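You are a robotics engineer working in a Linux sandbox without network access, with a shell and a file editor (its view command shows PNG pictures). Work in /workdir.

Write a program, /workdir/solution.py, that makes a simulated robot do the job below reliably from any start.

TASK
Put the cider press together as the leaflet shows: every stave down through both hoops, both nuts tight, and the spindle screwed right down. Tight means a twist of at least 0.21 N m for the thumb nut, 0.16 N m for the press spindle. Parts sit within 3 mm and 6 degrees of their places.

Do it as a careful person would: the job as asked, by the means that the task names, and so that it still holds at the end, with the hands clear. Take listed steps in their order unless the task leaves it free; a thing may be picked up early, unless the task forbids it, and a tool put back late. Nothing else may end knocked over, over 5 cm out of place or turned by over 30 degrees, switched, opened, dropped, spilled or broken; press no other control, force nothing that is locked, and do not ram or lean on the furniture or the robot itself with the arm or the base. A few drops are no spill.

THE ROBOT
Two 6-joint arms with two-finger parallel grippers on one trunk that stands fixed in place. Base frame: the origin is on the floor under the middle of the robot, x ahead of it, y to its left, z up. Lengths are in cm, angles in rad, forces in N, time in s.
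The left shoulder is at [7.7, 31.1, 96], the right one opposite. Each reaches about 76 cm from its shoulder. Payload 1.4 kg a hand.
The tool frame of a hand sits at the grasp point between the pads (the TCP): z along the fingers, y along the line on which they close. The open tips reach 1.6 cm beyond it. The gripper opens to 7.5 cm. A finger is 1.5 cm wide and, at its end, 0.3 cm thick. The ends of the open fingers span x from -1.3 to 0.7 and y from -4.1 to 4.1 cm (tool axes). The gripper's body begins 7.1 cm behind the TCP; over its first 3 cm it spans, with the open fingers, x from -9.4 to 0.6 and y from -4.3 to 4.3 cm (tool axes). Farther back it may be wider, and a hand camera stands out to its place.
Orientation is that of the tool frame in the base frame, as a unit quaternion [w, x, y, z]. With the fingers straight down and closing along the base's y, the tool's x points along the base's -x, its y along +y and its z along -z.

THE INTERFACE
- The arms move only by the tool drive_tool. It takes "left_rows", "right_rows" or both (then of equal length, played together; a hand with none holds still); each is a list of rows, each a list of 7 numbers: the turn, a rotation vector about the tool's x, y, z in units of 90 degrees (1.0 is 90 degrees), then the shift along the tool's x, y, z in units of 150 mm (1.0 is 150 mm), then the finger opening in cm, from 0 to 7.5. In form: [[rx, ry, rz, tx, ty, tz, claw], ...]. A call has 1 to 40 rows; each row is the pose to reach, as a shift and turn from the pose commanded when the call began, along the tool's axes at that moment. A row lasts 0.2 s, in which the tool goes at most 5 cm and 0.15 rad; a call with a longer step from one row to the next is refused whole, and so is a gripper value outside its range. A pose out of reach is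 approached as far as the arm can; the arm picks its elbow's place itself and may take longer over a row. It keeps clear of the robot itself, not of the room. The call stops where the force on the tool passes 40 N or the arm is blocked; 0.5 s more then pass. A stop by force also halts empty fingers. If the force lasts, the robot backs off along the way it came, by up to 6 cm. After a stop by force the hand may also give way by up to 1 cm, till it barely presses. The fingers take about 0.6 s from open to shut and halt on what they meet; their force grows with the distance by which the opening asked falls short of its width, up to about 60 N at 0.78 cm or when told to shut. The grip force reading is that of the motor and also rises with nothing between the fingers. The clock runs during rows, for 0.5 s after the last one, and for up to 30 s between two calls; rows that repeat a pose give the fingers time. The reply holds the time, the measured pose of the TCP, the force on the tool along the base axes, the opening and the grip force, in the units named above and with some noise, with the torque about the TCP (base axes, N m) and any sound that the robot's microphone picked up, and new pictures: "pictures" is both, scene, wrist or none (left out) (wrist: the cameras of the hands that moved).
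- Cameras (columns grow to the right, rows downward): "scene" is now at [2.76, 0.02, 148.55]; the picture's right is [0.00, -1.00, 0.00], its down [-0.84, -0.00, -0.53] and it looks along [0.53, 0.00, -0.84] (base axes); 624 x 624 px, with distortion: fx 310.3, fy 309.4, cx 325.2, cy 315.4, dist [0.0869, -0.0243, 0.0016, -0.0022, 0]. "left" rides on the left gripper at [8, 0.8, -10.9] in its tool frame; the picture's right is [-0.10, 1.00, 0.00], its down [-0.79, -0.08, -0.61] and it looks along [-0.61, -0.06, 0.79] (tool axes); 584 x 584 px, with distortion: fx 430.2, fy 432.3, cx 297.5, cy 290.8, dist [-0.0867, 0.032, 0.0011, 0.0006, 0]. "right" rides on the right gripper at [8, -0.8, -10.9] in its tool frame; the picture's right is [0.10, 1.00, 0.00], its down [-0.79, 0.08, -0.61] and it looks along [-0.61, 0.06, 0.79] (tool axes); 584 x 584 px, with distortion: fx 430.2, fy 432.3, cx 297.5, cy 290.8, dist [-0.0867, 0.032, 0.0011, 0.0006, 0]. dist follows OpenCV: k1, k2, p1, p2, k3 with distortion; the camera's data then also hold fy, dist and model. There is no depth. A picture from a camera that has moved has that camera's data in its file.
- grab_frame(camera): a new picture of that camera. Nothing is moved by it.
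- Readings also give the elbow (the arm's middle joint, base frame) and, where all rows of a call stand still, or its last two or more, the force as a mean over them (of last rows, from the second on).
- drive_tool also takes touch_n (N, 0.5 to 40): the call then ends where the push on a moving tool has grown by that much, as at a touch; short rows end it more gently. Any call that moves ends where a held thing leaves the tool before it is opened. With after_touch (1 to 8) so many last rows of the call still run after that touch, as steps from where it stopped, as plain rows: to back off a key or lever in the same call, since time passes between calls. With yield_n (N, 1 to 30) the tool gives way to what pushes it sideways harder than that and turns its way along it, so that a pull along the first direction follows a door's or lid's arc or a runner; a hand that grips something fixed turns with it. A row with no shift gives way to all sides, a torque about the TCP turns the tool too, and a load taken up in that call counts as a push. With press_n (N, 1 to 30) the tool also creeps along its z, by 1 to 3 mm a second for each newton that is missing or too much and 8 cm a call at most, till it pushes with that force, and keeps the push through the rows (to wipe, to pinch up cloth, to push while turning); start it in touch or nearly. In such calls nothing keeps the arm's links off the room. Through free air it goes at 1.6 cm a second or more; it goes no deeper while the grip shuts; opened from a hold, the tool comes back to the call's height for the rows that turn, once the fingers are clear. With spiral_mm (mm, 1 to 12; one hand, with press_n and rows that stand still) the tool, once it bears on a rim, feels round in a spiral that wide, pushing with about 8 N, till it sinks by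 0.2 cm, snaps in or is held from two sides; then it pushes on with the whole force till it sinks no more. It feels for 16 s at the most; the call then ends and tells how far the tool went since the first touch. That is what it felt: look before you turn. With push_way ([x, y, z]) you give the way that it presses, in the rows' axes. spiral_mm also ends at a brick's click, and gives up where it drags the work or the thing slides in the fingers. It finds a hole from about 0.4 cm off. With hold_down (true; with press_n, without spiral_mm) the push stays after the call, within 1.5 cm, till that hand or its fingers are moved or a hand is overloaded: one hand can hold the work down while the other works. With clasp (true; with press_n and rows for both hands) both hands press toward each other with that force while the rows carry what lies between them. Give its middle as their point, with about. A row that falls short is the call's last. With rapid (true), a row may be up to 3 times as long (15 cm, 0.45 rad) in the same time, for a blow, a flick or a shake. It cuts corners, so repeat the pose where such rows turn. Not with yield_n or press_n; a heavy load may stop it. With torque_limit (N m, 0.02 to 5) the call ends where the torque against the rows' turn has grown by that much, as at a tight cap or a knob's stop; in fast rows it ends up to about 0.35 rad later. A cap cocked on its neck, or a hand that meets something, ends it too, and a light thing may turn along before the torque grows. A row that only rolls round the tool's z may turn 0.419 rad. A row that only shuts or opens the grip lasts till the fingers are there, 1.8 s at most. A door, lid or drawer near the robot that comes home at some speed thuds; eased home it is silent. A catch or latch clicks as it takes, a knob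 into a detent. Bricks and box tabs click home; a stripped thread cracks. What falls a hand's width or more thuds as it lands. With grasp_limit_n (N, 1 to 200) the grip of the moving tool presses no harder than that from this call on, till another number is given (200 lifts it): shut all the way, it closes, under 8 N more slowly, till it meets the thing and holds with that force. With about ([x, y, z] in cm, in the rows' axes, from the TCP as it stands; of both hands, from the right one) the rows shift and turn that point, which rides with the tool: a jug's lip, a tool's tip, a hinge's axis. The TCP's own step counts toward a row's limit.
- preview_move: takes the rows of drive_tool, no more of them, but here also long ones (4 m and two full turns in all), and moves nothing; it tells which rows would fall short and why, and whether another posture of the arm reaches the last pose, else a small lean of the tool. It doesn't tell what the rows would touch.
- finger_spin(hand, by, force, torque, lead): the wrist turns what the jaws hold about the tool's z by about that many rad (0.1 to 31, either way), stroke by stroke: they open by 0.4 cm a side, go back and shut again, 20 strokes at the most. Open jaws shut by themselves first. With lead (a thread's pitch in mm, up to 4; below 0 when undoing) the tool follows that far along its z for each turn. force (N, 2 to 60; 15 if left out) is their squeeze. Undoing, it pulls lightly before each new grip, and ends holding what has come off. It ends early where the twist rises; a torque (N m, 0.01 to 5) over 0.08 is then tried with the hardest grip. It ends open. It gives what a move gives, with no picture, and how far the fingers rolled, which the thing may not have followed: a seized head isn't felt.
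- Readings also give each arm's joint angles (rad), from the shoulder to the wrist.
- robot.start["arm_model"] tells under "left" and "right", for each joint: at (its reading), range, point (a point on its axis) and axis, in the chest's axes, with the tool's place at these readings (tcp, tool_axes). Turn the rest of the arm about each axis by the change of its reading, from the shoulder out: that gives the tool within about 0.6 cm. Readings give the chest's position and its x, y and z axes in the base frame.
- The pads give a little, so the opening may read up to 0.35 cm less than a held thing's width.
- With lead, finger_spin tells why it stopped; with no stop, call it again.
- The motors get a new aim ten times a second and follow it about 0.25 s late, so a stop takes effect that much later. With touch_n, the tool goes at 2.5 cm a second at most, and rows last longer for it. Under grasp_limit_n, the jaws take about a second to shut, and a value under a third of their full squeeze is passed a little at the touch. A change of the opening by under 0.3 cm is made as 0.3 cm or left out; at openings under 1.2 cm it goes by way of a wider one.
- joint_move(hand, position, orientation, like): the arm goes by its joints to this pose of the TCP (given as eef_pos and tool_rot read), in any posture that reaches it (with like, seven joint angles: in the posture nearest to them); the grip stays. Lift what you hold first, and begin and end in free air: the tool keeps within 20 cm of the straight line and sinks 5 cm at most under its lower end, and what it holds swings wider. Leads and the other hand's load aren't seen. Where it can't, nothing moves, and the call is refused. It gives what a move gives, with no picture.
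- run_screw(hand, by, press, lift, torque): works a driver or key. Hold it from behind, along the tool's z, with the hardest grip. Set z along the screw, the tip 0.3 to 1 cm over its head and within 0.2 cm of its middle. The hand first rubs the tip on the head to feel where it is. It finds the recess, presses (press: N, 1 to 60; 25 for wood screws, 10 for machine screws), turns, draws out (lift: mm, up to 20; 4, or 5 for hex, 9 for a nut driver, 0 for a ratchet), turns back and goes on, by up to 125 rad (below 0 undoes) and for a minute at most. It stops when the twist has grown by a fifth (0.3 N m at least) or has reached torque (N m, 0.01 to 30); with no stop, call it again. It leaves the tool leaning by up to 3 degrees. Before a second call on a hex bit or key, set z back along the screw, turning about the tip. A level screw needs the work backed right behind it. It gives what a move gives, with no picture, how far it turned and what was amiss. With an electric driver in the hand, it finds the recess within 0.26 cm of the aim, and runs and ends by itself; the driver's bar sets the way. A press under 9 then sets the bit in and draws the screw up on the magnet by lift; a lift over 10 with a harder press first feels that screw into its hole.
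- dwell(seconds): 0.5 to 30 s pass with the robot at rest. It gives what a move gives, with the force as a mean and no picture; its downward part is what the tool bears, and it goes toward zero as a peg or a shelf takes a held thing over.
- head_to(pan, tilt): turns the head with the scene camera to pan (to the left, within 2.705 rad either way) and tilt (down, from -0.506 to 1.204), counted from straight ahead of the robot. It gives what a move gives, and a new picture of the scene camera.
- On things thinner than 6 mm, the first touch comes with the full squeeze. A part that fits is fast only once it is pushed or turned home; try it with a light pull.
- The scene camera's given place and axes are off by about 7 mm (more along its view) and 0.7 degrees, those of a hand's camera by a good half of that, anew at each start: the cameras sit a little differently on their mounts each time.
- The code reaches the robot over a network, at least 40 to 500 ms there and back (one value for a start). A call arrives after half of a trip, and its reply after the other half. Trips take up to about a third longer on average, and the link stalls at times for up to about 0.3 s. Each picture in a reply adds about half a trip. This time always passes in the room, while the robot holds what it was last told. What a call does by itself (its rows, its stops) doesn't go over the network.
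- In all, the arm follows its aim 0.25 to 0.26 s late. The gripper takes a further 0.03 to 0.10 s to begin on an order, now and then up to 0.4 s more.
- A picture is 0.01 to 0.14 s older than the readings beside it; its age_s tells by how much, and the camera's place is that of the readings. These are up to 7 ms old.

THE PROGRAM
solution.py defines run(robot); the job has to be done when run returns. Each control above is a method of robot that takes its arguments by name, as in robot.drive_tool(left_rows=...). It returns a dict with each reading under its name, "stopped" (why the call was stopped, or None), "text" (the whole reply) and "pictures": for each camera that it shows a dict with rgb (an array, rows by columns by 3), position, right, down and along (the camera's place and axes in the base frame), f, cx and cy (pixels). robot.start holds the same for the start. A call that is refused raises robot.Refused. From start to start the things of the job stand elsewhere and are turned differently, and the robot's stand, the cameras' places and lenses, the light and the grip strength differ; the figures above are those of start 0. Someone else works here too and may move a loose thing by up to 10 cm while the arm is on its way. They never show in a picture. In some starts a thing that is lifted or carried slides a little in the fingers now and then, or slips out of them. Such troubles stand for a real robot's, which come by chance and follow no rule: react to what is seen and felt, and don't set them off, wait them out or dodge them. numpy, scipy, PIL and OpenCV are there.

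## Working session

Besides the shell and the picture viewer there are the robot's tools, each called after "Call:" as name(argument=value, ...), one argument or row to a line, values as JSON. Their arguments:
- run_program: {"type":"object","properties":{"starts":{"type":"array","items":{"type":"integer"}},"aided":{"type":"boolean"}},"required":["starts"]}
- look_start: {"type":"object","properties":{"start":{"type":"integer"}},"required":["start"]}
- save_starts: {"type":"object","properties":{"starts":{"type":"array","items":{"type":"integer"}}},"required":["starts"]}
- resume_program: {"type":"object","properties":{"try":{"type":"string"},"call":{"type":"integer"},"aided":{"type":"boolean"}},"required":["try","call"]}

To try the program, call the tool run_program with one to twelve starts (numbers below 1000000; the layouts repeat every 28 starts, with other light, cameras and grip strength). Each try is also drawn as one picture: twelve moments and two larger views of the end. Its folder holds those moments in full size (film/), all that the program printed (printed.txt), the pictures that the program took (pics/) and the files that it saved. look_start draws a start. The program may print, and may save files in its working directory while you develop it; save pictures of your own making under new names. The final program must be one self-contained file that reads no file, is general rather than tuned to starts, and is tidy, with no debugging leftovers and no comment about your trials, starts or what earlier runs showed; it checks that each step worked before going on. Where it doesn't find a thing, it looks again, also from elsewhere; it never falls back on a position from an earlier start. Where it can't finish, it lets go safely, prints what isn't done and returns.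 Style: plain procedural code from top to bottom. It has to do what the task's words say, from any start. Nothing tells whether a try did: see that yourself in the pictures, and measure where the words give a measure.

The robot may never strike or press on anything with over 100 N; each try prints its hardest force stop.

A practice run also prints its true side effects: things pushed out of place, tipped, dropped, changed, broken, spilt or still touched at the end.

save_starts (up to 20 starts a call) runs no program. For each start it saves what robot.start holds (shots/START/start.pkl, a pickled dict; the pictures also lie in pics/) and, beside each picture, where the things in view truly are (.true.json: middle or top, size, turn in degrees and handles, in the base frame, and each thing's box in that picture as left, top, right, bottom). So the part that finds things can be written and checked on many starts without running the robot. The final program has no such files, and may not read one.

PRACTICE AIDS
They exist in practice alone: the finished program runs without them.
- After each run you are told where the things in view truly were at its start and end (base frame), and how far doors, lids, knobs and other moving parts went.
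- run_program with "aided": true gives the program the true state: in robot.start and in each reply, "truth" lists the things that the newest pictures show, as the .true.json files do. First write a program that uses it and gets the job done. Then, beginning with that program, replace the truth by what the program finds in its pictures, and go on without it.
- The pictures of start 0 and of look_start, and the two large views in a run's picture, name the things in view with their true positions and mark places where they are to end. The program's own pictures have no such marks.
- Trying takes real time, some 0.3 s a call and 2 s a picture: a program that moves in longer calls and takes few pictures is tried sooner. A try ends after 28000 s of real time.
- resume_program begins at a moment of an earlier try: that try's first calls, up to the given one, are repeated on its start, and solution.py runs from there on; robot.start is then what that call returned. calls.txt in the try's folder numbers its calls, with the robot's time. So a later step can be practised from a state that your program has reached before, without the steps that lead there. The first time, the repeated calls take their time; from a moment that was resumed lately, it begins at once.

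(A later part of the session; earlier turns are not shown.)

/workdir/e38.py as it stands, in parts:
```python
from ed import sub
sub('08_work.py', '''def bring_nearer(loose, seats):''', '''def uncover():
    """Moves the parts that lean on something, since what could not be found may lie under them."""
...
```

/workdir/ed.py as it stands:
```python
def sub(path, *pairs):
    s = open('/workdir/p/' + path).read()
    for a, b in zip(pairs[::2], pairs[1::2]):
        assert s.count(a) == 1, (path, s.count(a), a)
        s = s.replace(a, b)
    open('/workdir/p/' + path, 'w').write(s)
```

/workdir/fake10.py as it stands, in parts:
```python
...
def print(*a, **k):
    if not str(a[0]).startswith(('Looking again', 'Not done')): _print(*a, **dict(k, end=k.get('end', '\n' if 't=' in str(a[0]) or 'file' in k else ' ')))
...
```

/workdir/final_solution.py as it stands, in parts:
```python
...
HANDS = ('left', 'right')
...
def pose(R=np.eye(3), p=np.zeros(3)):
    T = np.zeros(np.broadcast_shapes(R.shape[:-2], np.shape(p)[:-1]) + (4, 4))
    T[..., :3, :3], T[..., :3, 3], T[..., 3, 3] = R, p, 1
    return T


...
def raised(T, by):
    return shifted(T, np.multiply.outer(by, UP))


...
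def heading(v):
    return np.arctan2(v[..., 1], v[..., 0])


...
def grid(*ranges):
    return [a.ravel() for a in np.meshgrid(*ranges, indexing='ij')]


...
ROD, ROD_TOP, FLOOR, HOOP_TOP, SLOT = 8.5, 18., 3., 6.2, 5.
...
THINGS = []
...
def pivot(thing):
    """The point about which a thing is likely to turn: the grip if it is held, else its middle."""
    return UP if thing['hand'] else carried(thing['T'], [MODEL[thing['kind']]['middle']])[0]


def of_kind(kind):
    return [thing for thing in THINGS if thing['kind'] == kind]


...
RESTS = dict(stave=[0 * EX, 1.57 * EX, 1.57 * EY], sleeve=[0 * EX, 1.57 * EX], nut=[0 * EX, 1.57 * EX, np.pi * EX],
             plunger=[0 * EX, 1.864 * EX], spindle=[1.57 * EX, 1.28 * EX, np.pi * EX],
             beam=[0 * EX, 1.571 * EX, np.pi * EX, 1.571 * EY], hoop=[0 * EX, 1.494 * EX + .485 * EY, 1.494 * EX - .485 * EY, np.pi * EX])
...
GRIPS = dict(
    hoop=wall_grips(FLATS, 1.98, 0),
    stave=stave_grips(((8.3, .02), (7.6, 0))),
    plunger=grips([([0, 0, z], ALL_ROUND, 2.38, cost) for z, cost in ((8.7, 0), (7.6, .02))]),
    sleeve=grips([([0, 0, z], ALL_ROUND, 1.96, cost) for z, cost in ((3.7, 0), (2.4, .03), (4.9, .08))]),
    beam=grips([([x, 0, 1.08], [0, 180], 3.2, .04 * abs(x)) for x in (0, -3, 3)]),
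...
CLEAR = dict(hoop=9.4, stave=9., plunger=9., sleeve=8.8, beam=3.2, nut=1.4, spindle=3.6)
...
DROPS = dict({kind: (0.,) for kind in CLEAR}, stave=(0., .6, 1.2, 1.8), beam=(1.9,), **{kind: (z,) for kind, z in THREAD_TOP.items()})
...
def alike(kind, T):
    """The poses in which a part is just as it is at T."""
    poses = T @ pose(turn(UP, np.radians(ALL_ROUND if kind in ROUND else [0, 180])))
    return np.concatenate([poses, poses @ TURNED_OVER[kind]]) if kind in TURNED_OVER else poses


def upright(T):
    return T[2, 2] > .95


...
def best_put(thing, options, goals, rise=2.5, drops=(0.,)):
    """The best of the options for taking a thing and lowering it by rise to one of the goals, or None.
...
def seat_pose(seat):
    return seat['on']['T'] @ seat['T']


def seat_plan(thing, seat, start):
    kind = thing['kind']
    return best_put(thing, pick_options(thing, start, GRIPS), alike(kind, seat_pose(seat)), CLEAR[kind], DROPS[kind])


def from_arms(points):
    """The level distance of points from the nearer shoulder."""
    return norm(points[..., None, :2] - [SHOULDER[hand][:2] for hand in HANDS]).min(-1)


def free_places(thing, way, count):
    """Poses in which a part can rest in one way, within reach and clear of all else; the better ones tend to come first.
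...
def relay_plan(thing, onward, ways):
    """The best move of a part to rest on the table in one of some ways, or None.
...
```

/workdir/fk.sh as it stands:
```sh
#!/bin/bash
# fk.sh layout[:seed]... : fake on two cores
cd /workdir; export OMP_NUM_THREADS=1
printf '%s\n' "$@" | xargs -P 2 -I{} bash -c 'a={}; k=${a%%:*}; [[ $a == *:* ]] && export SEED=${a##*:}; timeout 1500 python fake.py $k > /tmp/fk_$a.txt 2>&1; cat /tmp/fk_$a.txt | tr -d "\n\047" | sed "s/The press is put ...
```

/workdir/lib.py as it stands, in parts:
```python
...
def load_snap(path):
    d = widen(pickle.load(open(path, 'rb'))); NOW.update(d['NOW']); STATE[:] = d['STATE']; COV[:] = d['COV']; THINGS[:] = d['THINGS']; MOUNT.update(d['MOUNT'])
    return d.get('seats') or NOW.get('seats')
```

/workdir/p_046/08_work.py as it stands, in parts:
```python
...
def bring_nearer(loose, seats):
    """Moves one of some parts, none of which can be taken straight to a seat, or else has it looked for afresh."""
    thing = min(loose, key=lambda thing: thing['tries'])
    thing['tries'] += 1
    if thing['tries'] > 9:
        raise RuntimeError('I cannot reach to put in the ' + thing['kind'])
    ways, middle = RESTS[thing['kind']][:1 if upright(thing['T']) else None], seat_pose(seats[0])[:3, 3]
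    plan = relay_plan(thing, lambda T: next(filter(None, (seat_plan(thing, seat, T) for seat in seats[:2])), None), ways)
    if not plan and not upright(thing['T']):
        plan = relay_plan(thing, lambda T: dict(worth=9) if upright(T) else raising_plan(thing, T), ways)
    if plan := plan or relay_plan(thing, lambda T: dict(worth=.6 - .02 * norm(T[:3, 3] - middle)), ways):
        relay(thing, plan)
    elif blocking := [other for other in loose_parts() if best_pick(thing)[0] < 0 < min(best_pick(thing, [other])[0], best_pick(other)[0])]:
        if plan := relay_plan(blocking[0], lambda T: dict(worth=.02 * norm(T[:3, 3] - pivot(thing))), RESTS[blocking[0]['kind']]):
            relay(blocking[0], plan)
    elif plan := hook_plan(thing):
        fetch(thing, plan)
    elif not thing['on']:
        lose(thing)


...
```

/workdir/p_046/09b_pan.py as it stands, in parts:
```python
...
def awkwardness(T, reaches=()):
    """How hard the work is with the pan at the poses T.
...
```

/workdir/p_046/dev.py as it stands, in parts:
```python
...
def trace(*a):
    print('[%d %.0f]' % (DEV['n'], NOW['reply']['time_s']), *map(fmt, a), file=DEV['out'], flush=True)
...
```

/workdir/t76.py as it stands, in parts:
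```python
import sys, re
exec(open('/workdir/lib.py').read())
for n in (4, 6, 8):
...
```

```bash
cd /workdir && cat /tmp/fk_14:3.txt; echo; sed -n 1,173p p/09b_pan.py; cat fake.py | head -80
```

```text
14 3 Trouble: I cannot reach to put in the stave Trouble: I cannot reach to put in the stave Trouble: I cannot reach to put in the stave Trouble: I cannot reach to put in the stave Trouble: I cannot reach to put in the stave    t=1427 calls=646 pics=317 cpu=868 awk 14.6 drags 5 fetch 0 lasso 1 relays ['plunger', 'spindle', 'stave', 'stave', 'stave', 'stave', 'stave', 'stave', 'stave', 'stave', 'stave', 'stave', 'stave', 'stave', 'stave', 'stave', 'stave', 'stave', 'stave', 'stave', 'stave', 'stave', 'stave', 'stave', 'stave', 'stave', 'stave', 'stave', 'stave', 'stave', 'stave', 'stave', 'stave', 'stave', 'stave', 'stave', 'stave', 'stave', 'stave', 'stave', 'stave', 'stave', 'stave', 'stave', 'stave', 'stave', 'stave'] minworth 0.49 drops ['0.6', '1.8', '1.2', '0.6'] strokes [] moved [] fell [] reach 0



# ---------------------------------------------------------------- bringing the pan within reach

# Pulled by a rod, the pan swings round a point this far behind that rod.
TRAIL = 23.
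FEET = np.transpose(grid([-9.26, 9.26], [-6.25, 6.25], [0]))
ROD_GRIPS = grips([([0, 0, z], ALL_ROUND, .78, .02 * z) for z in (6.5, 8.5, 10.5)], np.arange(52.5, 91, 7.5), -1.4)


def trailed(T, rod, ways):
    """The poses that the pan passes when the rod at x = rod is pulled straight by each of ways."""
    share = np.linspace(0, 1, 7)[1:, None]
    off = wrapped(heading(rod * T[:3, 0]) - heading(ways))
    turned = 2 * np.arctan(np.tan(off / 2) * np.exp(-share * norm(ways) / TRAIL)) - off
    return shifted(swung(T, carried(T, [rod * EX])[0], turned), share[..., None] * ways)


def awkwardness(T, reaches=()):
    """How hard the work is with the pan at the poses T.

    It should be near both arms, with the rods askew to the nearer one, and clear of an arm that reaches past it.
    """
    rack = of_kind('rack')[0]['T'][:3, 3]
    main = min(HANDS, key=lambda hand: norm(rack - SHOULDER[hand]))
    near, far = ((T[..., :3, 3] - SHOULDER[hand])[..., :2] for hand in (main, OTHER[main]))
    askew = np.abs(wrapped(heading(T[..., :3, 0]) - heading(near), np.pi))
    turned = 14 * np.maximum(askew - 1.08, 0) + 9 * np.maximum(.45 - askew, 0)
    cost = np.maximum(np.abs(norm(near) - 41) - 6, 0) + .35 * np.clip(norm(far) - 52, 0, 18) + turned * np.clip((norm(near) - 42) / 6, 0, 1)
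    for points, radii in reaches:
        cost = cost + 8 * np.maximum(2.5 - gaps(carried(inv(T), points), radii, prism_set([(BULK['pan'], np.eye(4))])).min(-1), 0)
    return cost


def pan_gaps(poses, things):
    """The gaps between the pan, at each of some poses, and each of some things."""
    room, backwards = prism_set([(BULK['pan'][[0, 2]], np.eye(4))]), inv(poses)
    outlines = [np.unique(np.round(carried(thing['T'], SKIN[thing['kind']])[:, :2]), axis=0) for thing in things]
    return np.stack([gaps(carried(backwards, np.insert(xy, 2, TABLE + 2.7, 1)), 0., room, 6.).min(-1) for xy in outlines], -1)


def drag_plan(T, rod, way):
    """The best hand and grip for pulling the pan from T by a rod, or None. Loose parts that are in the way do not count."""
    pan, best = of_kind('pan')[0], None
    grip, across, cost = ROD_GRIPS
    grip, passed = shifted(grip, rod * EX), trailed(T, rod, way[None])[:, 0]
    others = standing([pan] + [thing for thing in THINGS if thing.get('in the way')])
    for hand in HANDS:
        worth = pick_ease(hand, pan, T @ grip, across + 1, prism_set(others + [(BULK['pan'], T)]))
        for share, P in zip(np.linspace(0, 1, 7)[1:], passed):
            good = np.flatnonzero(worth > 0)
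            tools = shifted(T @ grip[good], share * way)
            room = prism_set(others + [(np.delete(BULK['pan'], 3 + (rod > 0), 0), P)])
            worth[good] = np.minimum(worth[good], np.minimum(ease(hand, np.array([tools, backed(tools, APPROACH)])).min(0) - .05,
                                                             clearance(hand, tools, 3., room) - .8))
        worth = np.where(worth > 0, worth - cost, -9)
        if worth.max() > (best['worth'] if best else -9):
            best = dict(worth=worth.max(), hand=hand, grip=grip[worth.argmax()], across=.78)
    return best


def plan_drags(price, reaches):
    """The best series of up to three pulls [(rod, way, poses passed)], and the loose parts that would be in their way.

    Each such part adds a price to the awkwardness.
    """
    pan = of_kind('pan')[0]
    things = [thing for thing in others_than([pan]) if not thing['on']]
    fixed = np.array([thing['kind'] not in MASS for thing in things])
    least = np.minimum(np.where(fixed, 2., 3.), pan_gaps(pan['T'], things) - .3)
    towards, far = grid(np.radians(np.arange(0, 360, 15)), [3, 6, 9, 12, 15, 19])
    ways = turn(UP, towards)[:, :, 0] * far[:, None]
    best = awkwardness(pan['T'], reaches), pan['T'], [], np.zeros(len(things), bool)
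    series = [best]
    for count in (1, 2, 3):
        longer = []
        for _, T, drags, met in series:
            for rod in (-ROD, ROD):
                poses = trailed(T, rod, ways)
                hit = (pan_gaps(poses, things) < least).any(0) | met
                footing = inland(carried(poses, FEET)).min((0, 2)) > min(3.5, inland(carried(pan['T'], FEET)).min() - .2)
                cost = awkwardness(poses[-1], reaches) + 1.2 * count + price * hit.sum(1) + .02 * far
                longer += [(cost[i], poses[-1, i], drags + [(rod, ways[i], poses[:, i])], hit[i])
                           for i in np.flatnonzero(footing & ~hit[:, fixed].any(1))]
        series = []
        for item in sorted(longer, key=lambda item: item[0] - price * item[3].sum() / 2)[:300]:
            if len(series) < 8 and all(norm(twist_to(item[1], other[1]) * [1, 1, 0, 0, 0, 10]) > 3 for other in series):
                for thing, met in zip(things, item[3]):
                    thing['in the way'] = met
                if drag_plan(item[2][-2][2][-1] if count > 1 else pan['T'], *item[2][-1][:2]):
                    series.append(item)
        best = min([best] + series, key=lambda item: item[0])
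    for thing in things:
        thing['in the way'] = False
    return best[2], [thing for thing, met in zip(things, best[3]) if met]


def drag(rod, way):
    """Pulls the pan by one of its rods, and finds where it has got to."""
    pan = of_kind('pan')[0]
    plan = drag_plan(pan['T'], rod, way)
    trace('DRAG', rod, way, plan and (plan['hand'], plan['worth']))
    if plan and grasp(pan, plan):
        hand, start = plan['hand'], tool(plan['hand'])
        make_way(OTHER[hand], as_partner(hand, shifted(start, np.outer([0, .5, 1], way))))
        # The hand lifts a little, so that it cannot wedge the pan against the table, and then makes up for its own give.
        if not glide(hand, shifted(aimed(hand), way + .6 * unit(way) + .7 * UP), .8, free=False):
            short = (start - tool(hand))[:3, 3] * [1, 1, 0] + way + .5 * unit(way)
            glide(hand, shifted(aimed(hand), unit(short) * min(norm(short), 2.5)), .5, free=False)
        trace('pulled', NOW['reply'][hand + '_wrist_force'], twist_to(aimed(hand), tool(hand)))
        glide(hand, tool(hand), free=False)
        moved = (tool(hand) - start)[:3, 3] * [1, 1, 0]
        set_jaws(hand, 3.)
        settle_thing(pan, trailed(pan['T'], rod, moved[None])[-1, 0], spread(.8, .08, 0, 0))
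        glide(hand, backed(aimed(hand), APPROACH))
        lose(pan)
    search()
    trace('pan at', pan['T'][:3, 3], pan['was'] and twist_to(pan['was'][0], pan['T']), awkwardness(pan['T']))


def clearing_plan(thing, drags, in_the_way, seats):
    """The best move of a part if the pan would run into it or the finished press would hide it, or None."""
    pan, start = of_kind('pan')[0], of_kind('pan')[0]['T']
    end = drags[-1][2][-1] if drags else start
    pan['T'], NOW['ghosts'] = end, [(BULK['press'], end)] * (thing['kind'] != 'hoop')
    needed = any(thing is other for other in in_the_way) or best_pick(thing)[0] < .08
    NOW['ghosts'] += [(BULK['pan'], T) for _, _, poses in drags for T in poses] + [(BULK['pan'], start)]
    places = free_places(thing, RESTS[thing['kind']][0], 40) if needed else []
    NOW['ghosts'], pan['T'] = [], start
    options, pan['T'] = pick_options(thing, thing['T'], ANY_GRIPS) if needed else [], end
    places = places if options else []
    onward = [max((plan['worth'] for seat in seats[thing['kind']] if (plan := seat_plan(thing, seat, T))), default=-1) for T in places]
    pan['T'] = start
    plans = [dict(plan, worth=min(plan['worth'], worth)) for T, worth in zip(places, onward)
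             if (plan := best_put(thing, options, alike(thing['kind'], T)))]
    trace('clear', thing['kind'], needed, len(places), len(plans))
    return max(plans, key=lambda plan: plan['worth'], default=None)


def gather():
    """Pulls in the small parts that are out of reach, while the hoop frame is still free for that."""
    for thing in of_kind('nut') + of_kind('sleeve'):
        for _ in range(4):
            if from_arms(pivot(thing)) > 66 and best_pick(thing, [other for other in THINGS if other is not thing])[0] < .12:
                try:
                    lasso(thing)
                except InterruptedError as mishap:
                    print('Looking again:', mishap)
                search()


def bring_pan(seats):
    """Clears the way and pulls the pan off any part that it hides, and then to where both arms can work on it."""
    pan = of_kind('pan')[0]
    for _ in range(3):
        picks = [best_pick(thing, [pan]) for thing in loose_parts() if best_pick(thing)[0] < 0]
        reaches = [balls for worth, balls in picks if worth > 0]
        drags, in_the_way = plan_drags(1.5, reaches)
        trace('DRAGS', len(reaches), awkwardness(of_kind('pan')[0]['T']), [(rod, way[:2]) for rod, way, _ in drags], drags and awkwardness(drags[-1][2][-1]), [t['kind'] for t in in_the_way])
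        for thing in loose_parts():
            for _ in range(3):
                plan = clearing_plan(thing, drags, in_the_way, seats)
                settled = not plan or relay(thing, plan)
                search()
                if settled:
                    break
        for _ in range(5):
            drags = plan_drags(99., reaches)[0]
            if not drags:
                break
            drag(*drags[0][:2])
        if not reaches and (awkwardness(pan['T']) < 9 or not in_the_way):
            return
# kinematic stand-in for the robot: no pictures, perfect tracking. usage: python fake.py layouts...
import os, sys, glob
os.chdir('/workdir/f')
exec(''.join(open(f).read() for f in sorted(glob.glob('/workdir/p/0*.py'))) + open('/workdir/p/dev.py').read() + open('/workdir/map.py').read())
SLIP = float(os.environ.get('SLIP', 0)); SEED = int(os.environ.get('SEED', 0))
class Refused(Exception): pass
class Fake:
    Refused = Refused
    def __init__(self, k):
        self.start = pickle.load(open(f'/workdir/shots/{k}/start.pkl', 'rb')); self.r = dict(self.start); self.t = 0
        self.T = {h: pose(Rotation.from_quat(np.roll(self.start[h + '_tool_rot'], -1)).as_matrix(), self.start[h + '_eef_pos']) for h in HANDS}
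    def drive_tool(self, **k):
        r = dict(self.r); r['stopped'] = None; f = 3 if k.get('rapid') else 1
        for h in HANDS:
            rows = np.array(k.get(h + '_rows', []))
            if not len(rows): continue
            assert len(rows) <= 40 and 0 <= rows[0, 6] <= 7.5
            D = np.concatenate([np.eye(4)[None], pose(rot(rows[:, :3] * np.pi / 2), rows[:, 3:6] * 15)])
            assert norm(np.diff(D[:, :3, 3], axis=0)).max() <= 5 * f and norm(rotvec(D[1:, :3, :3] @ np.swapaxes(D[:-1, :3, :3], 1, 2))).max() <= .15 * f
            T = self.T[h] @ D; s = slack(inverse(h, T[1:])).min()
            if s < -.01: trace('FAKE out of reach', h, s, sys._getframe(3).f_code.co_name, sys._getframe(4).f_code.co_name)
            slip = held(h) and sys._getframe(3).f_code.co_name == 'travel' and RNG.random() < SLIP
            if slip: T = T[:RNG.integers(2, len(T) + 1)]; held(h)['fell'] = True; r['stopped'] = 'left the tool'
            self.T[h] = T[-1]; r[h + '_eef_pos'] = T[-1, :3, 3]; r[h + '_tool_rot'] = np.roll(Rotation.from_matrix(T[-1, :3, :3]).as_quat(), 1)
            r[h + '_gripper_width'] = rows[-1, 6] if rows[-1, 6] > 0 else (DEV.get('across', 0) - .1) * (not slip); n = len(rows)
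            r[h + '_ft_torque'] = [0, 0, .5 * (k.get('grasp_limit_n', 0) > 20)]
        self.t += .2 * n + .7; r['time_s'] = self.t; self.r = r; return r
    def grab_frame(self, camera): self.t += .3; return self.start
def see(cams, teams, company=()):
    group = [t for team, _ in [*teams, (company, 0)] for t in team]
    for t in group: t.update(worth=.6, points=50)
    return True
def review(cam): return cam
def scan(towards): return dict(name='scene')
def spot(thing, cams, any_way):
    if thing.pop('fell', False):
        ways = RESTS[thing['kind']]; room = known_room()
        for k in range(3000):
            p = pivot(thing) * [1, 1, 0] + RNG.normal(0, 3 + k / 200, 3) * [1, 1, 0]; p[2] = floor_under(p[None])[0]
            T = resting(thing['kind'], ways[RNG.integers(len(ways)) * (thing['kind'] != 'hoop')], p, RNG.uniform(0, 6.3)); P = carried(T, SKIN[thing['kind']])
            if gaps(P, 0., room).min() > -.1 and inland(P).min() > 0: break
        thing['T'] = T; trace('FELL', thing['kind'], T[:3, 3], 'tilt', np.degrees(np.arccos(T[2, 2])), 'gap', gaps(P + UP, 0., room).min())
    elif thing['was']: thing['on'] = thing['was'][1]
    for t in with_riders(thing): t['lost'] = False
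    return True
_print = print
def print(*a, **k):
    if not str(a[0]).startswith(('Looking again', 'Not done')): _print(*a, **dict(k, end=k.get('end', '\n' if 't=' in str(a[0]) or 'file' in k else ' ')))
def snapshot(tag):
    DEV['seats'] = NOW['seats'] or DEV.get('seats')
    trace('STAGE', tag, 'cpu %.0f' % (time.process_time() - DEV['cpu']))
    if tag == os.environ.get('UNTIL'): raise KeyboardInterrupt('until')
    if tag in ('survey', 'pan', 'end'): DEV['maps'].append(draw_map(THINGS, NOW['table'])[:300, 45:465].copy())
def snap(name): DEV['snaps'] += 1; return dict(name=name, T=tool(name) @ MOUNT[name])
_grasp, _screw, _drag, _let_go = grasp, screw, drag, let_go
MOVE = float(os.environ.get('MOVE', 0))
def grasp(thing, plan):
    DEV['across'] = plan['across']
    if not thing['on'] and thing['kind'] in MASS and not DEV.get('moved') and RNG.random() < MOVE:
        room = prism_set([(BULK[t['kind']], t['T']) for t in others_than([thing]) if not t['hand']])
        for k in range(100):
            T = shifted(thing['T'], turn(UP, RNG.uniform(0, 6.3))[:, 0] * RNG.uniform(5, 10)); P = carried(T, SKIN[thing['kind']])
            if gaps(P, 0., room).min() > 1 and inland(P).min() > 2 and from_arms(T[:3, 3]) < max(68, from_arms(thing['T'][:3, 3])):
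                trace('MOVED', thing['kind'], thing['T'][:3, 3], T[:3, 3]); thing['T'] = T; DEV['moved'] = True; return False
    return _grasp(thing, plan)
def drag(rod, way):
    _drag(rod, way); pan = of_kind('pan')[0]
    if SEED:
        T = swung(shifted(pan['T'], RNG.normal(0, .35, 3) * [1, 1, 0]), carried(pan['T'], [rod * EX])[0], RNG.normal(0, .07))
        if pan_gaps(T, [t for t in others_than([pan]) if not t['on']]).min() > 0: pan['T'] = T
def let_go(hand, T, cov, on=None):
    thing = held(hand); _let_go(hand, T, cov, on)
    if SEED and not on: thing['T'] = swung(shifted(T, RNG.normal(0, .12, 3) * [1, 1, 0]), T[:3, 3], RNG.normal(0, .03))
def screw(thing, tighten): DEV['across'] = THREAD[thing['kind']]['across']; return _screw(thing, tighten)
def survey():
    TH, NOW['table'], NOW['walls'] = pickle.load(open(f'/workdir/d/things{K}.pkl', 'rb')); THINGS[:] = TH
    for i, t in enumerate(THINGS): t.setdefault('was', None); t['tries'] = 0; t['at'] = len(STATE) + 6 * i + np.arange(6)
    THINGS[:] = [t for t in THINGS if not t['lost']]
    if SEED:
        for h in HANDS:
```

```bash
cd /workdir && for d in runs/*; do n=${d##*start}; if [ $((n % 28)) -eq 14 ]; then echo "$d: $(tail -5 $d/printed.txt 2>/dev/null | tr '\n' ' ' | cut -c1-150) | $(grep -h 'pan at' $d/out.txt 2>/dev/null | tail -1 | cut -c1-120)"; fi; done; ls bg_*.txt | tail; grep -h "^14 " bg_*.txt | cut -c1-260 | tail -12
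```

```text
runs/013_start42:  | 
runs/026_start126: Stopped: I cannot reach to put in the nut Not done: spindle not in place, nut not in place, spindle not tight, nut not tight, nut not tight  | [159 433] pan at [52.39 -12.45 73.86] [-0.05 -0.51 0.04 -0.00 0.00 -0.07] 15.88
runs/029_start154: Looking again: the beam has slipped out Stopped: I cannot reach to put in the beam Not done: beam not in place, spindle not in place, nut not in place | [220 588] pan at [52.36 -15.41 73.93] [0.06 -0.13 -0.03 -0.00 -0.00 -0.02] 17.89
runs/033_start154: The press is put together.  | [142 358] pan at [51.52 -14.48 73.96] [-0.30 0.02 0.04 0.00 0.00 -0.00] 16.64
runs/035_start210: Trouble: I cannot find the spindle Trouble: I cannot find the spindle Trouble: I cannot find the spindle Trouble: I cannot find the spindle Not done:  | [222 541] pan at [41.66 -13.48 73.97] [-0.82 0.58 -0.03 -0.00 0.00 -0.00] 9.23
runs/036_start210: The press is put together.  | [246 601] pan at [52.68 -12.47 73.92] [-0.35 -0.93 0.01 -0.00 0.00 3.09] 16.11
runs/036_start322: The press is put together.  | [196 511] pan at [53.09 -10.64 74.02] [-0.03 -0.56 0.05 -0.01 -0.01 -0.03] 15.20
runs/045_start462: upset hoop [-0.31 0.95 -0.00] hoop seated upset beam [-0.01 -0.00 -1.00] beam seated The press is put together.  | [245 604] pan at [54.53 -10.82 73.90] [0.12 -0.26 -0.04 0.00 -0.00 0.01] 16.48
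bg_a.txt
14 5 OK    t=1306 calls=472 pics=262 cpu=143 awk 14.7 drags 5 lasso 1 relays [plunger, sleeve, spindle, beam] minworth 0.47 drops [1.8, 1.8, 1.2, 0.6] strokes [200, 140, 200, 150] fell [hoop, sleeve] 
```

```bash
cd /workdir && sed -n 80,140p fake.py; ls -t f | head -10
```

```text
        for h in HANDS:
            z = RNG.normal(0, [.055, .03, .04]); STATE[AT[h][ZEROS[3:]]] = z; STATE[AT[h][SHIFT]] += np.array([[24.6, 0, 0], [0, 9, -5], [-3.2, 0, 0]]) @ z + RNG.normal(0, .3, 3)
        common = RNG.normal(0, .6, 3)
        for t in THINGS:
            if not t['on']:
                d = (common + RNG.normal(0, .15, 3)) * [1, 1, 0]
                for r in with_riders(t): r['T'] = shifted(r['T'], d)
    T, (deep, wide) = NOW['table']; sh = carried(inv(T), list(SHOULDER.values()))[:, 1]
    NOW['walls'] = [(np.array([[x, y, -TABLE, 100, a, b, 0, 99] for x, y, a, b in [(deep + 15, 0, 10, 150)] + [(0, s * max(wide + 15, (s * sh).max() + 55), 150, 10) for s in (-1, 1)]]), T)]
    park()
for K in map(int, sys.argv[1:]):
    DEV.update(n=0, moved=False, snaps=0, out=open(f'fake{K}_{SEED}.txt', 'w'), cpu=time.process_time(), maps=[])
    print(K, SEED, end=' '); RNG = np.random.default_rng(K + 100 * SEED); RANDOM = np.random.default_rng(SEED)
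    try: run(Fake(K))
    except Exception: import traceback; traceback.print_exc()
    L = open(f'fake{K}_{SEED}.txt').read()
    print('   t=%.0f calls=%d pics=%d cpu=%.0f' % (NOW['reply']['time_s'], DEV['n'], DEV['snaps'], time.process_time() - DEV['cpu']), 'awk %.1f' % awkwardness(of_kind('pan')[0]['T']), 'drags', L.count('DRAG '), 'fetch', L.count('FETCH'), 'lasso', L.count('LASSO'), 'relays', [l.split()[3] for l in L.splitlines() if 'RELAY' in l], 'minworth %.2f' % min([float(l.split()[5]) for l in L.splitlines() if 'PLAN' in l] + [9]), 'drops', [l.split()[7][:3] for l in L.splitlines() if 'PLAN stave' in l and l.split()[7] != '0.00'], 'strokes', [l.split()[5][:-3] for l in L.splitlines() if 'STROKES' in l], 'moved', [l.split()[3] for l in L.splitlines() if 'MOVED' in l], 'fell', [l.split()[3] for l in L.splitlines() if 'FELL' in l], 'reach', L.count('FAKE'), flush=True)
    pickle.dump(dict(n=0, NOW={k: v for k, v in NOW.items() if k != 'robot'}, STATE=STATE, COV=COV, THINGS=THINGS, MOUNT=MOUNT, seats=DEV.get('seats')), open(f'end{K}_{SEED}.pkl', 'wb'))
    im = np.hstack((DEV['maps'] * 3)[:3]); cv2.putText(im, str(K), (5, 25), 0, .8, (0, 0, 0), 2); cv2.imwrite(f'/workdir/v/fake{K}.png', im)
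end14_3.pkl
fake14_3.txt
end20_4.pkl
fake20_4.txt
end4_2.pkl
fake4_2.txt
end7_1.pkl
fake7_1.txt
snap425.pkl
t75a.txt
```

```bash
cd /workdir && grep -E "DRAGS|pan at|slots|PLAN|RELAY|STAGE|not feas" f/fake14_3.txt | head -40 | cut -c1-220
```

```text
[2 6] STAGE survey cpu 0
[16 40] DRAGS 1 20.61 ((-8.50 [0.00 -19.00]) (-8.50 [-4.50 7.79])) 22.10 (plunger)
[16 40] RELAY plunger right 0.92 [48.17 -32.59 74.00] [57.38 -41.33 74.00]
[37 87] pan at [59.89 -13.95 73.97] [0.00 0.00 0.00 0.00 0.00 0.00] 24.03
[49 115] pan at [54.98 -21.01 73.97] [0.00 0.00 0.00 0.00 0.00 0.00] 23.72
[62 151] pan at [52.30 -21.33 73.97] [0.00 0.00 0.00 0.00 0.00 0.00] 22.13
[62 151] DRAGS 0 21.70 ((-8.50 [6.00 10.39]) (8.50 [-6.36 6.36])) 13.55 ()
[62 151] RELAY spindle right 0.55 [73.38 0.24 76.30] [49.39 -42.59 76.29]
[88 221] pan at [58.27 -14.06 73.97] [0.00 0.00 0.00 0.00 0.00 0.00] 22.34
[101 252] pan at [53.32 -8.87 73.97] [0.00 0.00 0.00 0.00 0.00 0.00] 14.24
[101 252] STAGE pan cpu 91
[101 252] PLAN hoop right 0.92 1.98 0.00 29.81
[115 291] STAGE hoop cpu 92
[115 291] slots (0.59 -9 0.41 0.49 0.53 -9 0.55 0.65 0.59 0.61)
[115 291] PLAN stave right 0.86 2.30 0.00 44.76
[129 329] PLAN stave right 0.75 1.20 0.60 44.81
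[143 368] PLAN stave left 0.49 2.30 1.80 60.02
[157 406] PLAN stave right 0.81 1.20 0.00 37.29
[171 444] PLAN stave left 0.84 1.20 0.00 49.94
[185 480] PLAN stave left 0.86 2.30 0.00 45.02
[197 508] PLAN stave left 0.80 1.20 0.00 52.59
[211 543] PLAN stave left 0.61 2.30 1.20 37.37
[223 572] PLAN stave left 0.75 1.20 0.60 44.81
[235 599] RELAY stave right 0.21 [48.16 22.73 74.54] [52.20 -26.90 74.00]
[245 628] RELAY stave right 0.36 [52.24 -26.90 74.00] [60.25 -20.10 74.00]
[254 649] RELAY stave right 0.26 [60.22 -20.08 74.00] [51.27 -23.70 74.00]
[263 666] RELAY stave right 0.29 [51.06 -23.70 74.00] [64.50 -22.53 74.00]
[272 683] RELAY stave right 0.29 [64.33 -22.62 74.00] [55.34 -23.49 74.00]
[281 701] RELAY stave right 0.28 [55.34 -23.47 74.00] [56.54 -23.77 74.00]
[290 720] RELAY stave right 0.15 [56.60 -23.77 74.00] [51.55 -28.35 74.00]
[299 735] RELAY stave right 0.06 [51.65 -28.33 74.00] [61.21 -26.92 74.00]
[308 751] RELAY stave right -0.06 [61.21 -26.90 74.00] [58.00 -27.70 74.00]
[318 772] STAGE pan cpu 264
[318 772] STAGE hoop cpu 264
[318 772] slots (-9 -9 -9 -9 -9 -9 -9 -9 -9 -9)
[318 772] RELAY stave right 0.27 [57.99 -27.55 74.00] [59.42 -24.79 74.00]
[327 790] RELAY stave right 0.28 [59.42 -25.00 74.00] [63.69 -23.74 74.00]
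[336 806] RELAY stave right 0.24 [63.64 -23.85 74.00] [59.79 -26.53 74.00]
[345 822] RELAY stave right 0.28 [59.73 -26.54 74.00] [57.79 -24.07 74.00]
[354 840] RELAY stave right 0.29 [57.70 -24.01 74.00] [61.32 -23.68 74.00]
```

View /workdir/v/fake14.png

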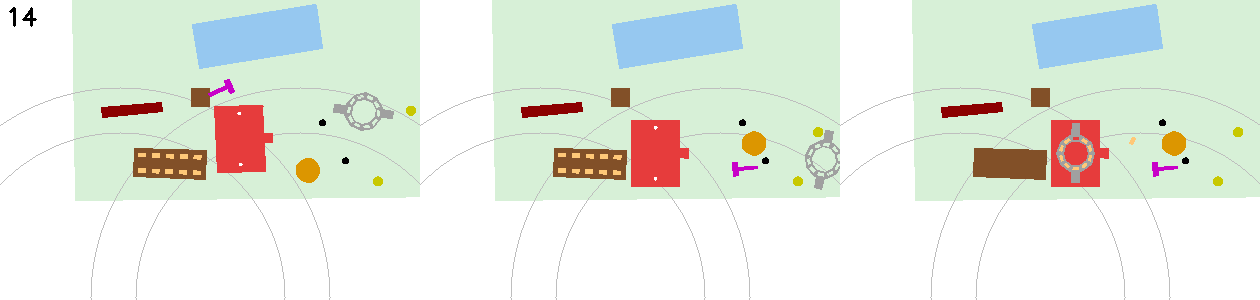

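```bash
cd /workdir && cat > t77.py <<'E'
exec(open('/workdir/lib.py').read())
seats = load_snap('/workdir/f/end14_3.pkl')
slots = seats['stave']
free = [i for i, s in enumerate(slots) if not any(t['seat'] is s for t in THINGS)]
print('free', free, [seat_pose(slots[i])[:3, 3] for i in free], 'pan', of_kind('pan')[0]['T'][:3, 3], np.degrees(heading(of_kind('pan')[0]['T'][:3, 0])), 'hoop', np.degrees(heading(of_kind('hoop')[0]['T'][:3, 0])))
stave = next(t for t in of_kind('stave') if not t['seat']); slot = slots[free[0]]
def anyhow(thing, slot):
    out = []
    for hand in HANDS:
        p = best_put(thing, [(hand, *GRIPS['stave'][:2], -GRIPS['stave'][2])], alike('stave', seat_pose(slot)), CLEAR['stave'], DROPS['stave'])
        out.append(p and (hand, round(p['worth'], 2), p['across'], p['drop'], np.degrees(np.arccos(-(p['goal'] @ p['grip'])[2, 2])).round()))
    return out
print('full', anyhow(stave, slot))
others = [t for t in of_kind('stave') if t is not stave]
for t in others:
    t['lost'] = True; print('without', [s is t['seat'] for s in slots].index(True), anyhow(stave, slot)); t['lost'] = False
for t in others: t['lost'] = True
print('empty', anyhow(stave, slot), 'from table', (p := seat_plan(stave, slot, stave['T'])) and p['worth'])
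rack = of_kind('rack')[0]
for x, y in zip(*grid(np.arange(-2, 3) * 4.6, [-2.6, 2.6])):
    stave['T'], stave['on'] = rack['T'] @ pose(p=[x, y, .6]), rack
    print(x, y, (p := seat_plan(stave, slot, stave['T'])) and (p['hand'], round(p['worth'], 2)))
E
OMP_NUM_THREADS=1 python t77.py
```

```text
free [5] [array([58.89, -8.61, 76.95])] pan [53.87 -8.59 73.97] -0.2891640231992312 hoop 179.71083597680078
full [('left', np.float64(-0.32), np.float64(1.2), 1.8, np.float64(83.0)), None]
without 7 [('left', np.float64(-0.32), np.float64(1.2), 1.8, np.float64(83.0)), None]
without 4 [('left', np.float64(-0.32), np.float64(1.2), 1.8, np.float64(83.0)), None]
without 0 [('left', np.float64(-0.32), np.float64(1.2), 1.8, np.float64(83.0)), None]
without 1 [('left', np.float64(-0.32), np.float64(1.2), 1.8, np.float64(83.0)), None]
without 8 [('left', np.float64(-0.32), np.float64(1.2), 1.8, np.float64(83.0)), None]
without 2 [('left', np.float64(-0.32), np.float64(1.2), 1.8, np.float64(83.0)), None]
without 9 [('left', np.float64(-0.32), np.float64(1.2), 1.8, np.float64(83.0)), None]
without 6 [('left', np.float64(-0.3), np.float64(1.2), 1.2, np.float64(83.0)), None]
without 3 [('left', np.float64(-0.32), np.float64(1.2), 1.8, np.float64(83.0)), None]
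empty [('left', np.float64(-0.09), np.float64(1.2), 0.0, np.float64(83.0)), None] from table None
-9.2 -2.6 None
-9.2 2.6 None
-4.6 -2.6 None
-4.6 2.6 None
0.0 -2.6 None
0.0 2.6 None
4.6 -2.6 None
4.6 2.6 None
9.2 -2.6 None
9.2 2.6 None
```

```bash
cd /workdir && cat > e39.py <<'E'
from ed import sub
sub('09b_pan.py', '''def plan_drags(price, reaches):
    """The best series of up to three pulls [(rod, way, poses passed)], and the loose parts that would be in their way.

    Each such part adds a price to the awkwardness.
    """
''', '''def slots_in_reach(T, slots):
    """Tells whether a stave could be taken straight to each of the slots, were the pan at T."""
    pan, hoop = of_kind('pan')[0], of_kind('hoop')[0]
    before, staves = (pan['T'], hoop['T']), sorted(of_kind('stave'), key=lambda thing: from_arms(pivot(thing)))[:4]
    pan['T'], hoop['T'] = T, raised(T, FLOOR)
    reached = all(any(seat_plan(stave, slot, stave['T']) for stave in staves) for slot in slots)
    pan['T'], hoop['T'] = before
    trace('slots in reach', T[:3, 3], np.degrees(heading(T[:3, 0])), awkwardness(T), reached)
    return reached


def plan_drags(price, reaches, slots):
    """The best series of up to three pulls [(rod, way, poses passed)], and the loose parts that would be in their way.

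    Each such part adds a price to the awkwardness, and so do slots that end up out of reach.
    """
''', '''    best = awkwardness(pan['T'], reaches), pan['T'], [], np.zeros(len(things), bool)
    series = [best]
''', '''    series = [(awkwardness(pan['T'], reaches), pan['T'], [], np.zeros(len(things), bool))]
    choice = list(series)
''', '''        best = min([best] + series, key=lambda item: item[0])
    for thing in things:
        thing['in the way'] = False
''', '''        choice += series
    for thing in things:
        thing['in the way'] = False
    choice.sort(key=lambda item: item[0])
    best = next((item for item in choice if item[0] < choice[0][0] + 7 and (reaches or slots_in_reach(item[1], slots))), choice[0])
''', "plan_drags(1.5, reaches)", "plan_drags(1.5, reaches, seats['stave'])", "plan_drags(99., reaches)", "plan_drags(99., reaches, seats['stave'])")
E
python e39.py && cat bg.sh; export OMP_NUM_THREADS=1; (SEED=3 UNTIL=plunger timeout 560 python fake.py 14 > /tmp/a.txt 2>&1 &) ; SEED=6 UNTIL=plunger timeout 560 python fake.py 14 2>&1 | tail -3 | cut -c1-300; sleep 20; tail -2 /tmp/a.txt | cut -c1-300; grep -E "DRAGS|pan at|slots|STAGE|RELAY" f/fake14_3.txt f/fake14_6.txt | cut -c1-200
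```

```text
#!/bin/bash
# bg.sh tag layout:seed... : low-priority fakes, one core
cd /workdir; export OMP_NUM_THREADS=1; tag=$1; shift
rm -rf pf; cp -r p pf; sed 's#/workdir/p/#/workdir/pf/#g' fake.py > fake_bg.py
for a in "$@"; do k=${a%%:*}; SEED=${a##*:} timeout 3000 nice -n 19 python fake_bg.py $k 2>&1 | tr -d "\n\047" | sed "s/The press is put together./OK/; s/fell \[\] //; s/moved \[\] //; s/reach 0//; s/fetch 0 //; s/lasso 0 //" | cut -c1-400; echo; done > bg_$tag.txt
    if tag == os.environ.get('UNTIL'): raise KeyboardInterrupt('until')
                                       ^^^^^^^^^^^^^^^^^^^^^^^^^^^^^^^^
KeyboardInterrupt: until
                                       ^^^^^^^^^^^^^^^^^^^^^^^^^^^^^^^^
KeyboardInterrupt: until
f/fake14_3.txt:[2 6] STAGE survey cpu 0
f/fake14_3.txt:[16 40] DRAGS 1 20.61 ((-8.50 [0.00 -19.00]) (-8.50 [-4.50 7.79])) 22.10 (plunger)
f/fake14_3.txt:[16 40] RELAY plunger right 0.92 [48.17 -32.59 74.00] [57.38 -41.33 74.00]
f/fake14_3.txt:[37 87] pan at [59.89 -13.95 73.97] [0.00 0.00 0.00 0.00 0.00 0.00] 24.03
f/fake14_3.txt:[49 115] pan at [54.98 -21.01 73.97] [0.00 0.00 0.00 0.00 0.00 0.00] 23.72
f/fake14_3.txt:[62 151] pan at [52.30 -21.33 73.97] [0.00 0.00 0.00 0.00 0.00 0.00] 22.13
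f/fake14_3.txt:[62 151] slots in reach [51.46 -9.99 73.97] 0.29 13.55 False
f/fake14_3.txt:[62 151] slots in reach [51.80 -9.21 73.97] -0.09 13.29 False
f/fake14_3.txt:[62 151] slots in reach [51.27 -13.34 73.97] -3.13 15.68 True
f/fake14_3.txt:[62 151] DRAGS 0 21.70 ((-8.50 [0.00 9.00]) (8.50 [-0.78 2.90])) 15.68 ()
f/fake14_3.txt:[62 151] RELAY spindle right 0.43 [73.38 0.24 76.30] [59.78 -53.74 76.29]
f/fake14_3.txt:[75 185] slots in reach [51.46 -9.99 73.97] 0.29 13.55 False
f/fake14_3.txt:[75 185] slots in reach [51.80 -9.21 73.97] -0.09 13.29 False
f/fake14_3.txt:[75 185] slots in reach [51.27 -13.34 73.97] -3.13 15.68 True
f/fake14_3.txt:[88 218] pan at [52.13 -14.90 73.97] [0.00 0.00 0.00 0.00 0.00 0.00] 17.37
f/fake14_3.txt:[88 218] slots in reach [52.03 -9.47 73.97] -5.30 13.64 True
f/fake14_3.txt:[101 253] pan at [52.07 -11.05 73.97] [0.00 0.00 0.00 0.00 0.00 0.00] 14.71
f/fake14_3.txt:[101 253] slots in reach [52.62 -10.77 73.97] 0.39 14.93 False
f/fake14_3.txt:[101 253] slots in reach [52.05 -9.95 73.97] 4.60 13.96 True
f/fake14_3.txt:[114 285] pan at [58.32 -8.57 73.97] [0.00 0.00 0.00 0.00 0.00 0.00] 19.59
f/fake14_3.txt:[114 285] slots in reach [52.23 -8.34 73.97] 2.41 13.06 True
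f/fake14_3.txt:[128 322] pan at [51.73 -8.34 73.97] [0.00 0.00 0.00 0.00 0.00 0.00] 12.68
f/fake14_3.txt:[128 322] slots in reach [51.91 -8.95 73.97] -1.42 13.21 False
f/fake14_3.txt:[128 322] slots in reach [51.91 -8.95 73.97] -1.42 13.21 False
f/fake14_3.txt:[128 322] slots in reach [52.65 -10.77 73.97] 5.86 14.95 True
f/fake14_3.txt:[142 358] pan at [52.76 -11.07 73.97] [0.00 0.00 0.00 0.00 0.00 0.00] 15.23
f/fake14_3.txt:[142 358] STAGE pan cpu 87
f/fake14_3.txt:[156 398] STAGE hoop cpu 87
f/fake14_3.txt:[156 398] slots (0.64 -9 0.00 0.52 0.52 -9 0.61 0.65 0.61 0.61)
f/fake14_3.txt:[291 750] STAGE stave cpu 92
f/fake14_3.txt:[305 788] STAGE plunger cpu 93
f/fake14_6.txt:[2 6] STAGE survey cpu 0
f/fake14_6.txt:[16 38] DRAGS 1 21.59 ((-8.50 [-4.50 -7.79]) (8.50 [0.00 -12.00])) 25.23 (plunger)
f/fake14_6.txt:[16 38] RELAY plunger right 0.92 [48.15 -34.05 74.00] [48.28 -40.15 74.00]
f/fake14_6.txt:[37 83] pan at [54.72 -19.51 73.97] [0.00 0.00 0.00 0.00 0.00 0.00] 25.38
f/fake14_6.txt:[49 111] pan at [56.90 -24.45 73.97] [0.00 0.00 0.00 0.00 0.00 0.00] 31.93
f/fake14_6.txt:[62 146] pan at [51.43 -15.65 73.97] [0.00 0.00 0.00 0.00 0.00 0.00] 17.40
f/fake14_6.txt:[75 174] pan at [49.83 -17.56 73.97] [0.00 0.00 0.00 0.00 0.00 0.00] 17.68
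f/fake14_6.txt:[88 201] pan at [49.38 -13.62 73.97] [0.00 0.00 0.00 0.00 0.00 0.00] 14.52
f/fake14_6.txt:[88 201] slots in reach [49.65 -13.86 73.97] 99.66 14.88 False
f/fake14_6.txt:[88 201] slots in reach [48.73 -13.38 73.97] 94.50 13.89 False
f/fake14_6.txt:[88 201] slots in reach [48.23 -12.85 73.97] 91.59 13.16 True
f/fake14_6.txt:[88 201] DRAGS 0 14.88 ((8.50 [5.80 -1.55]) (-8.50 [-3.00 0.00]) (8.50 [-5.20 3.00])) 13.16 ()
f/fake14_6.txt:[88 201] RELAY spindle right 0.32 [73.65 -0.78 76.30] [62.82 -42.70 76.29]
f/fake14_6.txt:[101 237] slots in reach [49.65 -13.86 73.97] 99.66 14.88 False
f/fake14_6.txt:[101 237] slots in reach [48.73 -13.38 73.97] 94.50 13.89 False
f/fake14_6.txt:[101 237] slots in reach [48.23 -12.85 73.97] 91.59 13.16 True
f/fake14_6.txt:[112 261] pan at [53.65 -15.62 73.97] [0.00 0.00 0.00 0.00 0.00 0.00] 18.97
f/fake14_6.txt:[112 261] slots in reach [49.42 -14.22 73.97] 94.68 14.98 False
f/fake14_6.txt:[112 261] slots in reach [51.08 -14.88 73.97] 76.77 16.61 True
f/fake14_6.txt:[125 294] pan at [50.75 -14.92 73.97] [0.00 0.00 0.00 0.00 0.00 0.00] 16.41
f/fake14_6.txt:[125 294] slots in reach [51.34 -15.62 73.97] 72.05 17.54 True
f/fake14_6.txt:[125 294] STAGE pan cpu 82
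f/fake14_6.txt:[139 333] STAGE hoop cpu 82
f/fake14_6.txt:[139 333] slots (-9 0.41 0.48 0.16 0.16 0.51 0.57 0.59 0.49 0.50)
f/fake14_6.txt:[279 717] STAGE stave cpu 88
f/fake14_6.txt:[293 756] STAGE plunger cpu 88
```

```bash
cd /workdir && cat > e40.py <<'E'
from ed import sub
sub('08_work.py', '''    ways, middle = RESTS[thing['kind']][:1 if upright(thing['T']) else None], seat_pose(seats[0])[:3, 3]
''', '''    # A light part may be laid down for a new grip; a heavy one that is upright stays so.
    heavy = thing['kind'] in ('hoop', 'beam')
    ways, middle = RESTS[thing['kind']][:1 if heavy and upright(thing['T']) else None], seat_pose(seats[0])[:3, 3]
''')
E
python e40.py && cat > t78.py <<'E'
exec(open('/workdir/lib.py').read())
seats = load_snap('/workdir/f/end14_3.pkl')
slots = seats['stave']
slot = next(s for s in slots if not any(t['seat'] is s for t in THINGS))
stave = next(t for t in of_kind('stave') if not t['seat'])
for way in RESTS['stave']:
    t0 = time.process_time()
    p = relay_plan(stave, lambda T: seat_plan(stave, slot, T), [way])
    print(way, p and (p['hand'], p['worth'], p['goal'][:3, 3], p['across']), time.process_time() - t0)
    places = free_places(stave, way, 100)
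    print('  onward', sum(bool(seat_plan(stave, slot, T)) for T in places), len(places))
E
OMP_NUM_THREADS=1 python t78.py
```

```text
[0.00 0.00 0.00] None 18.292286081
  onward 0 100
[1.57 0.00 0.00] None 3.644007321
  onward 0 100
[0.00 1.57 0.00] ('left', np.float64(-1.0189132710547066), array([48.32, 28.10, 75.15]), np.float64(1.2)) 4.967292588999996
  onward 10 100
```

```bash
cd /workdir && export OMP_NUM_THREADS=1 && (for k in $(seq 0 27); do echo $k:7; done; echo 14:8; echo 14:9; echo 14:3; echo 14:10) | xargs ./fk.sh > bg_b.txt 2>&1; cut -c1-20,170-330 bg_b.txt
```

```text
Still running in the background as job /tmp/bash_jobs.1000/639961618578 (pid 24317).
```

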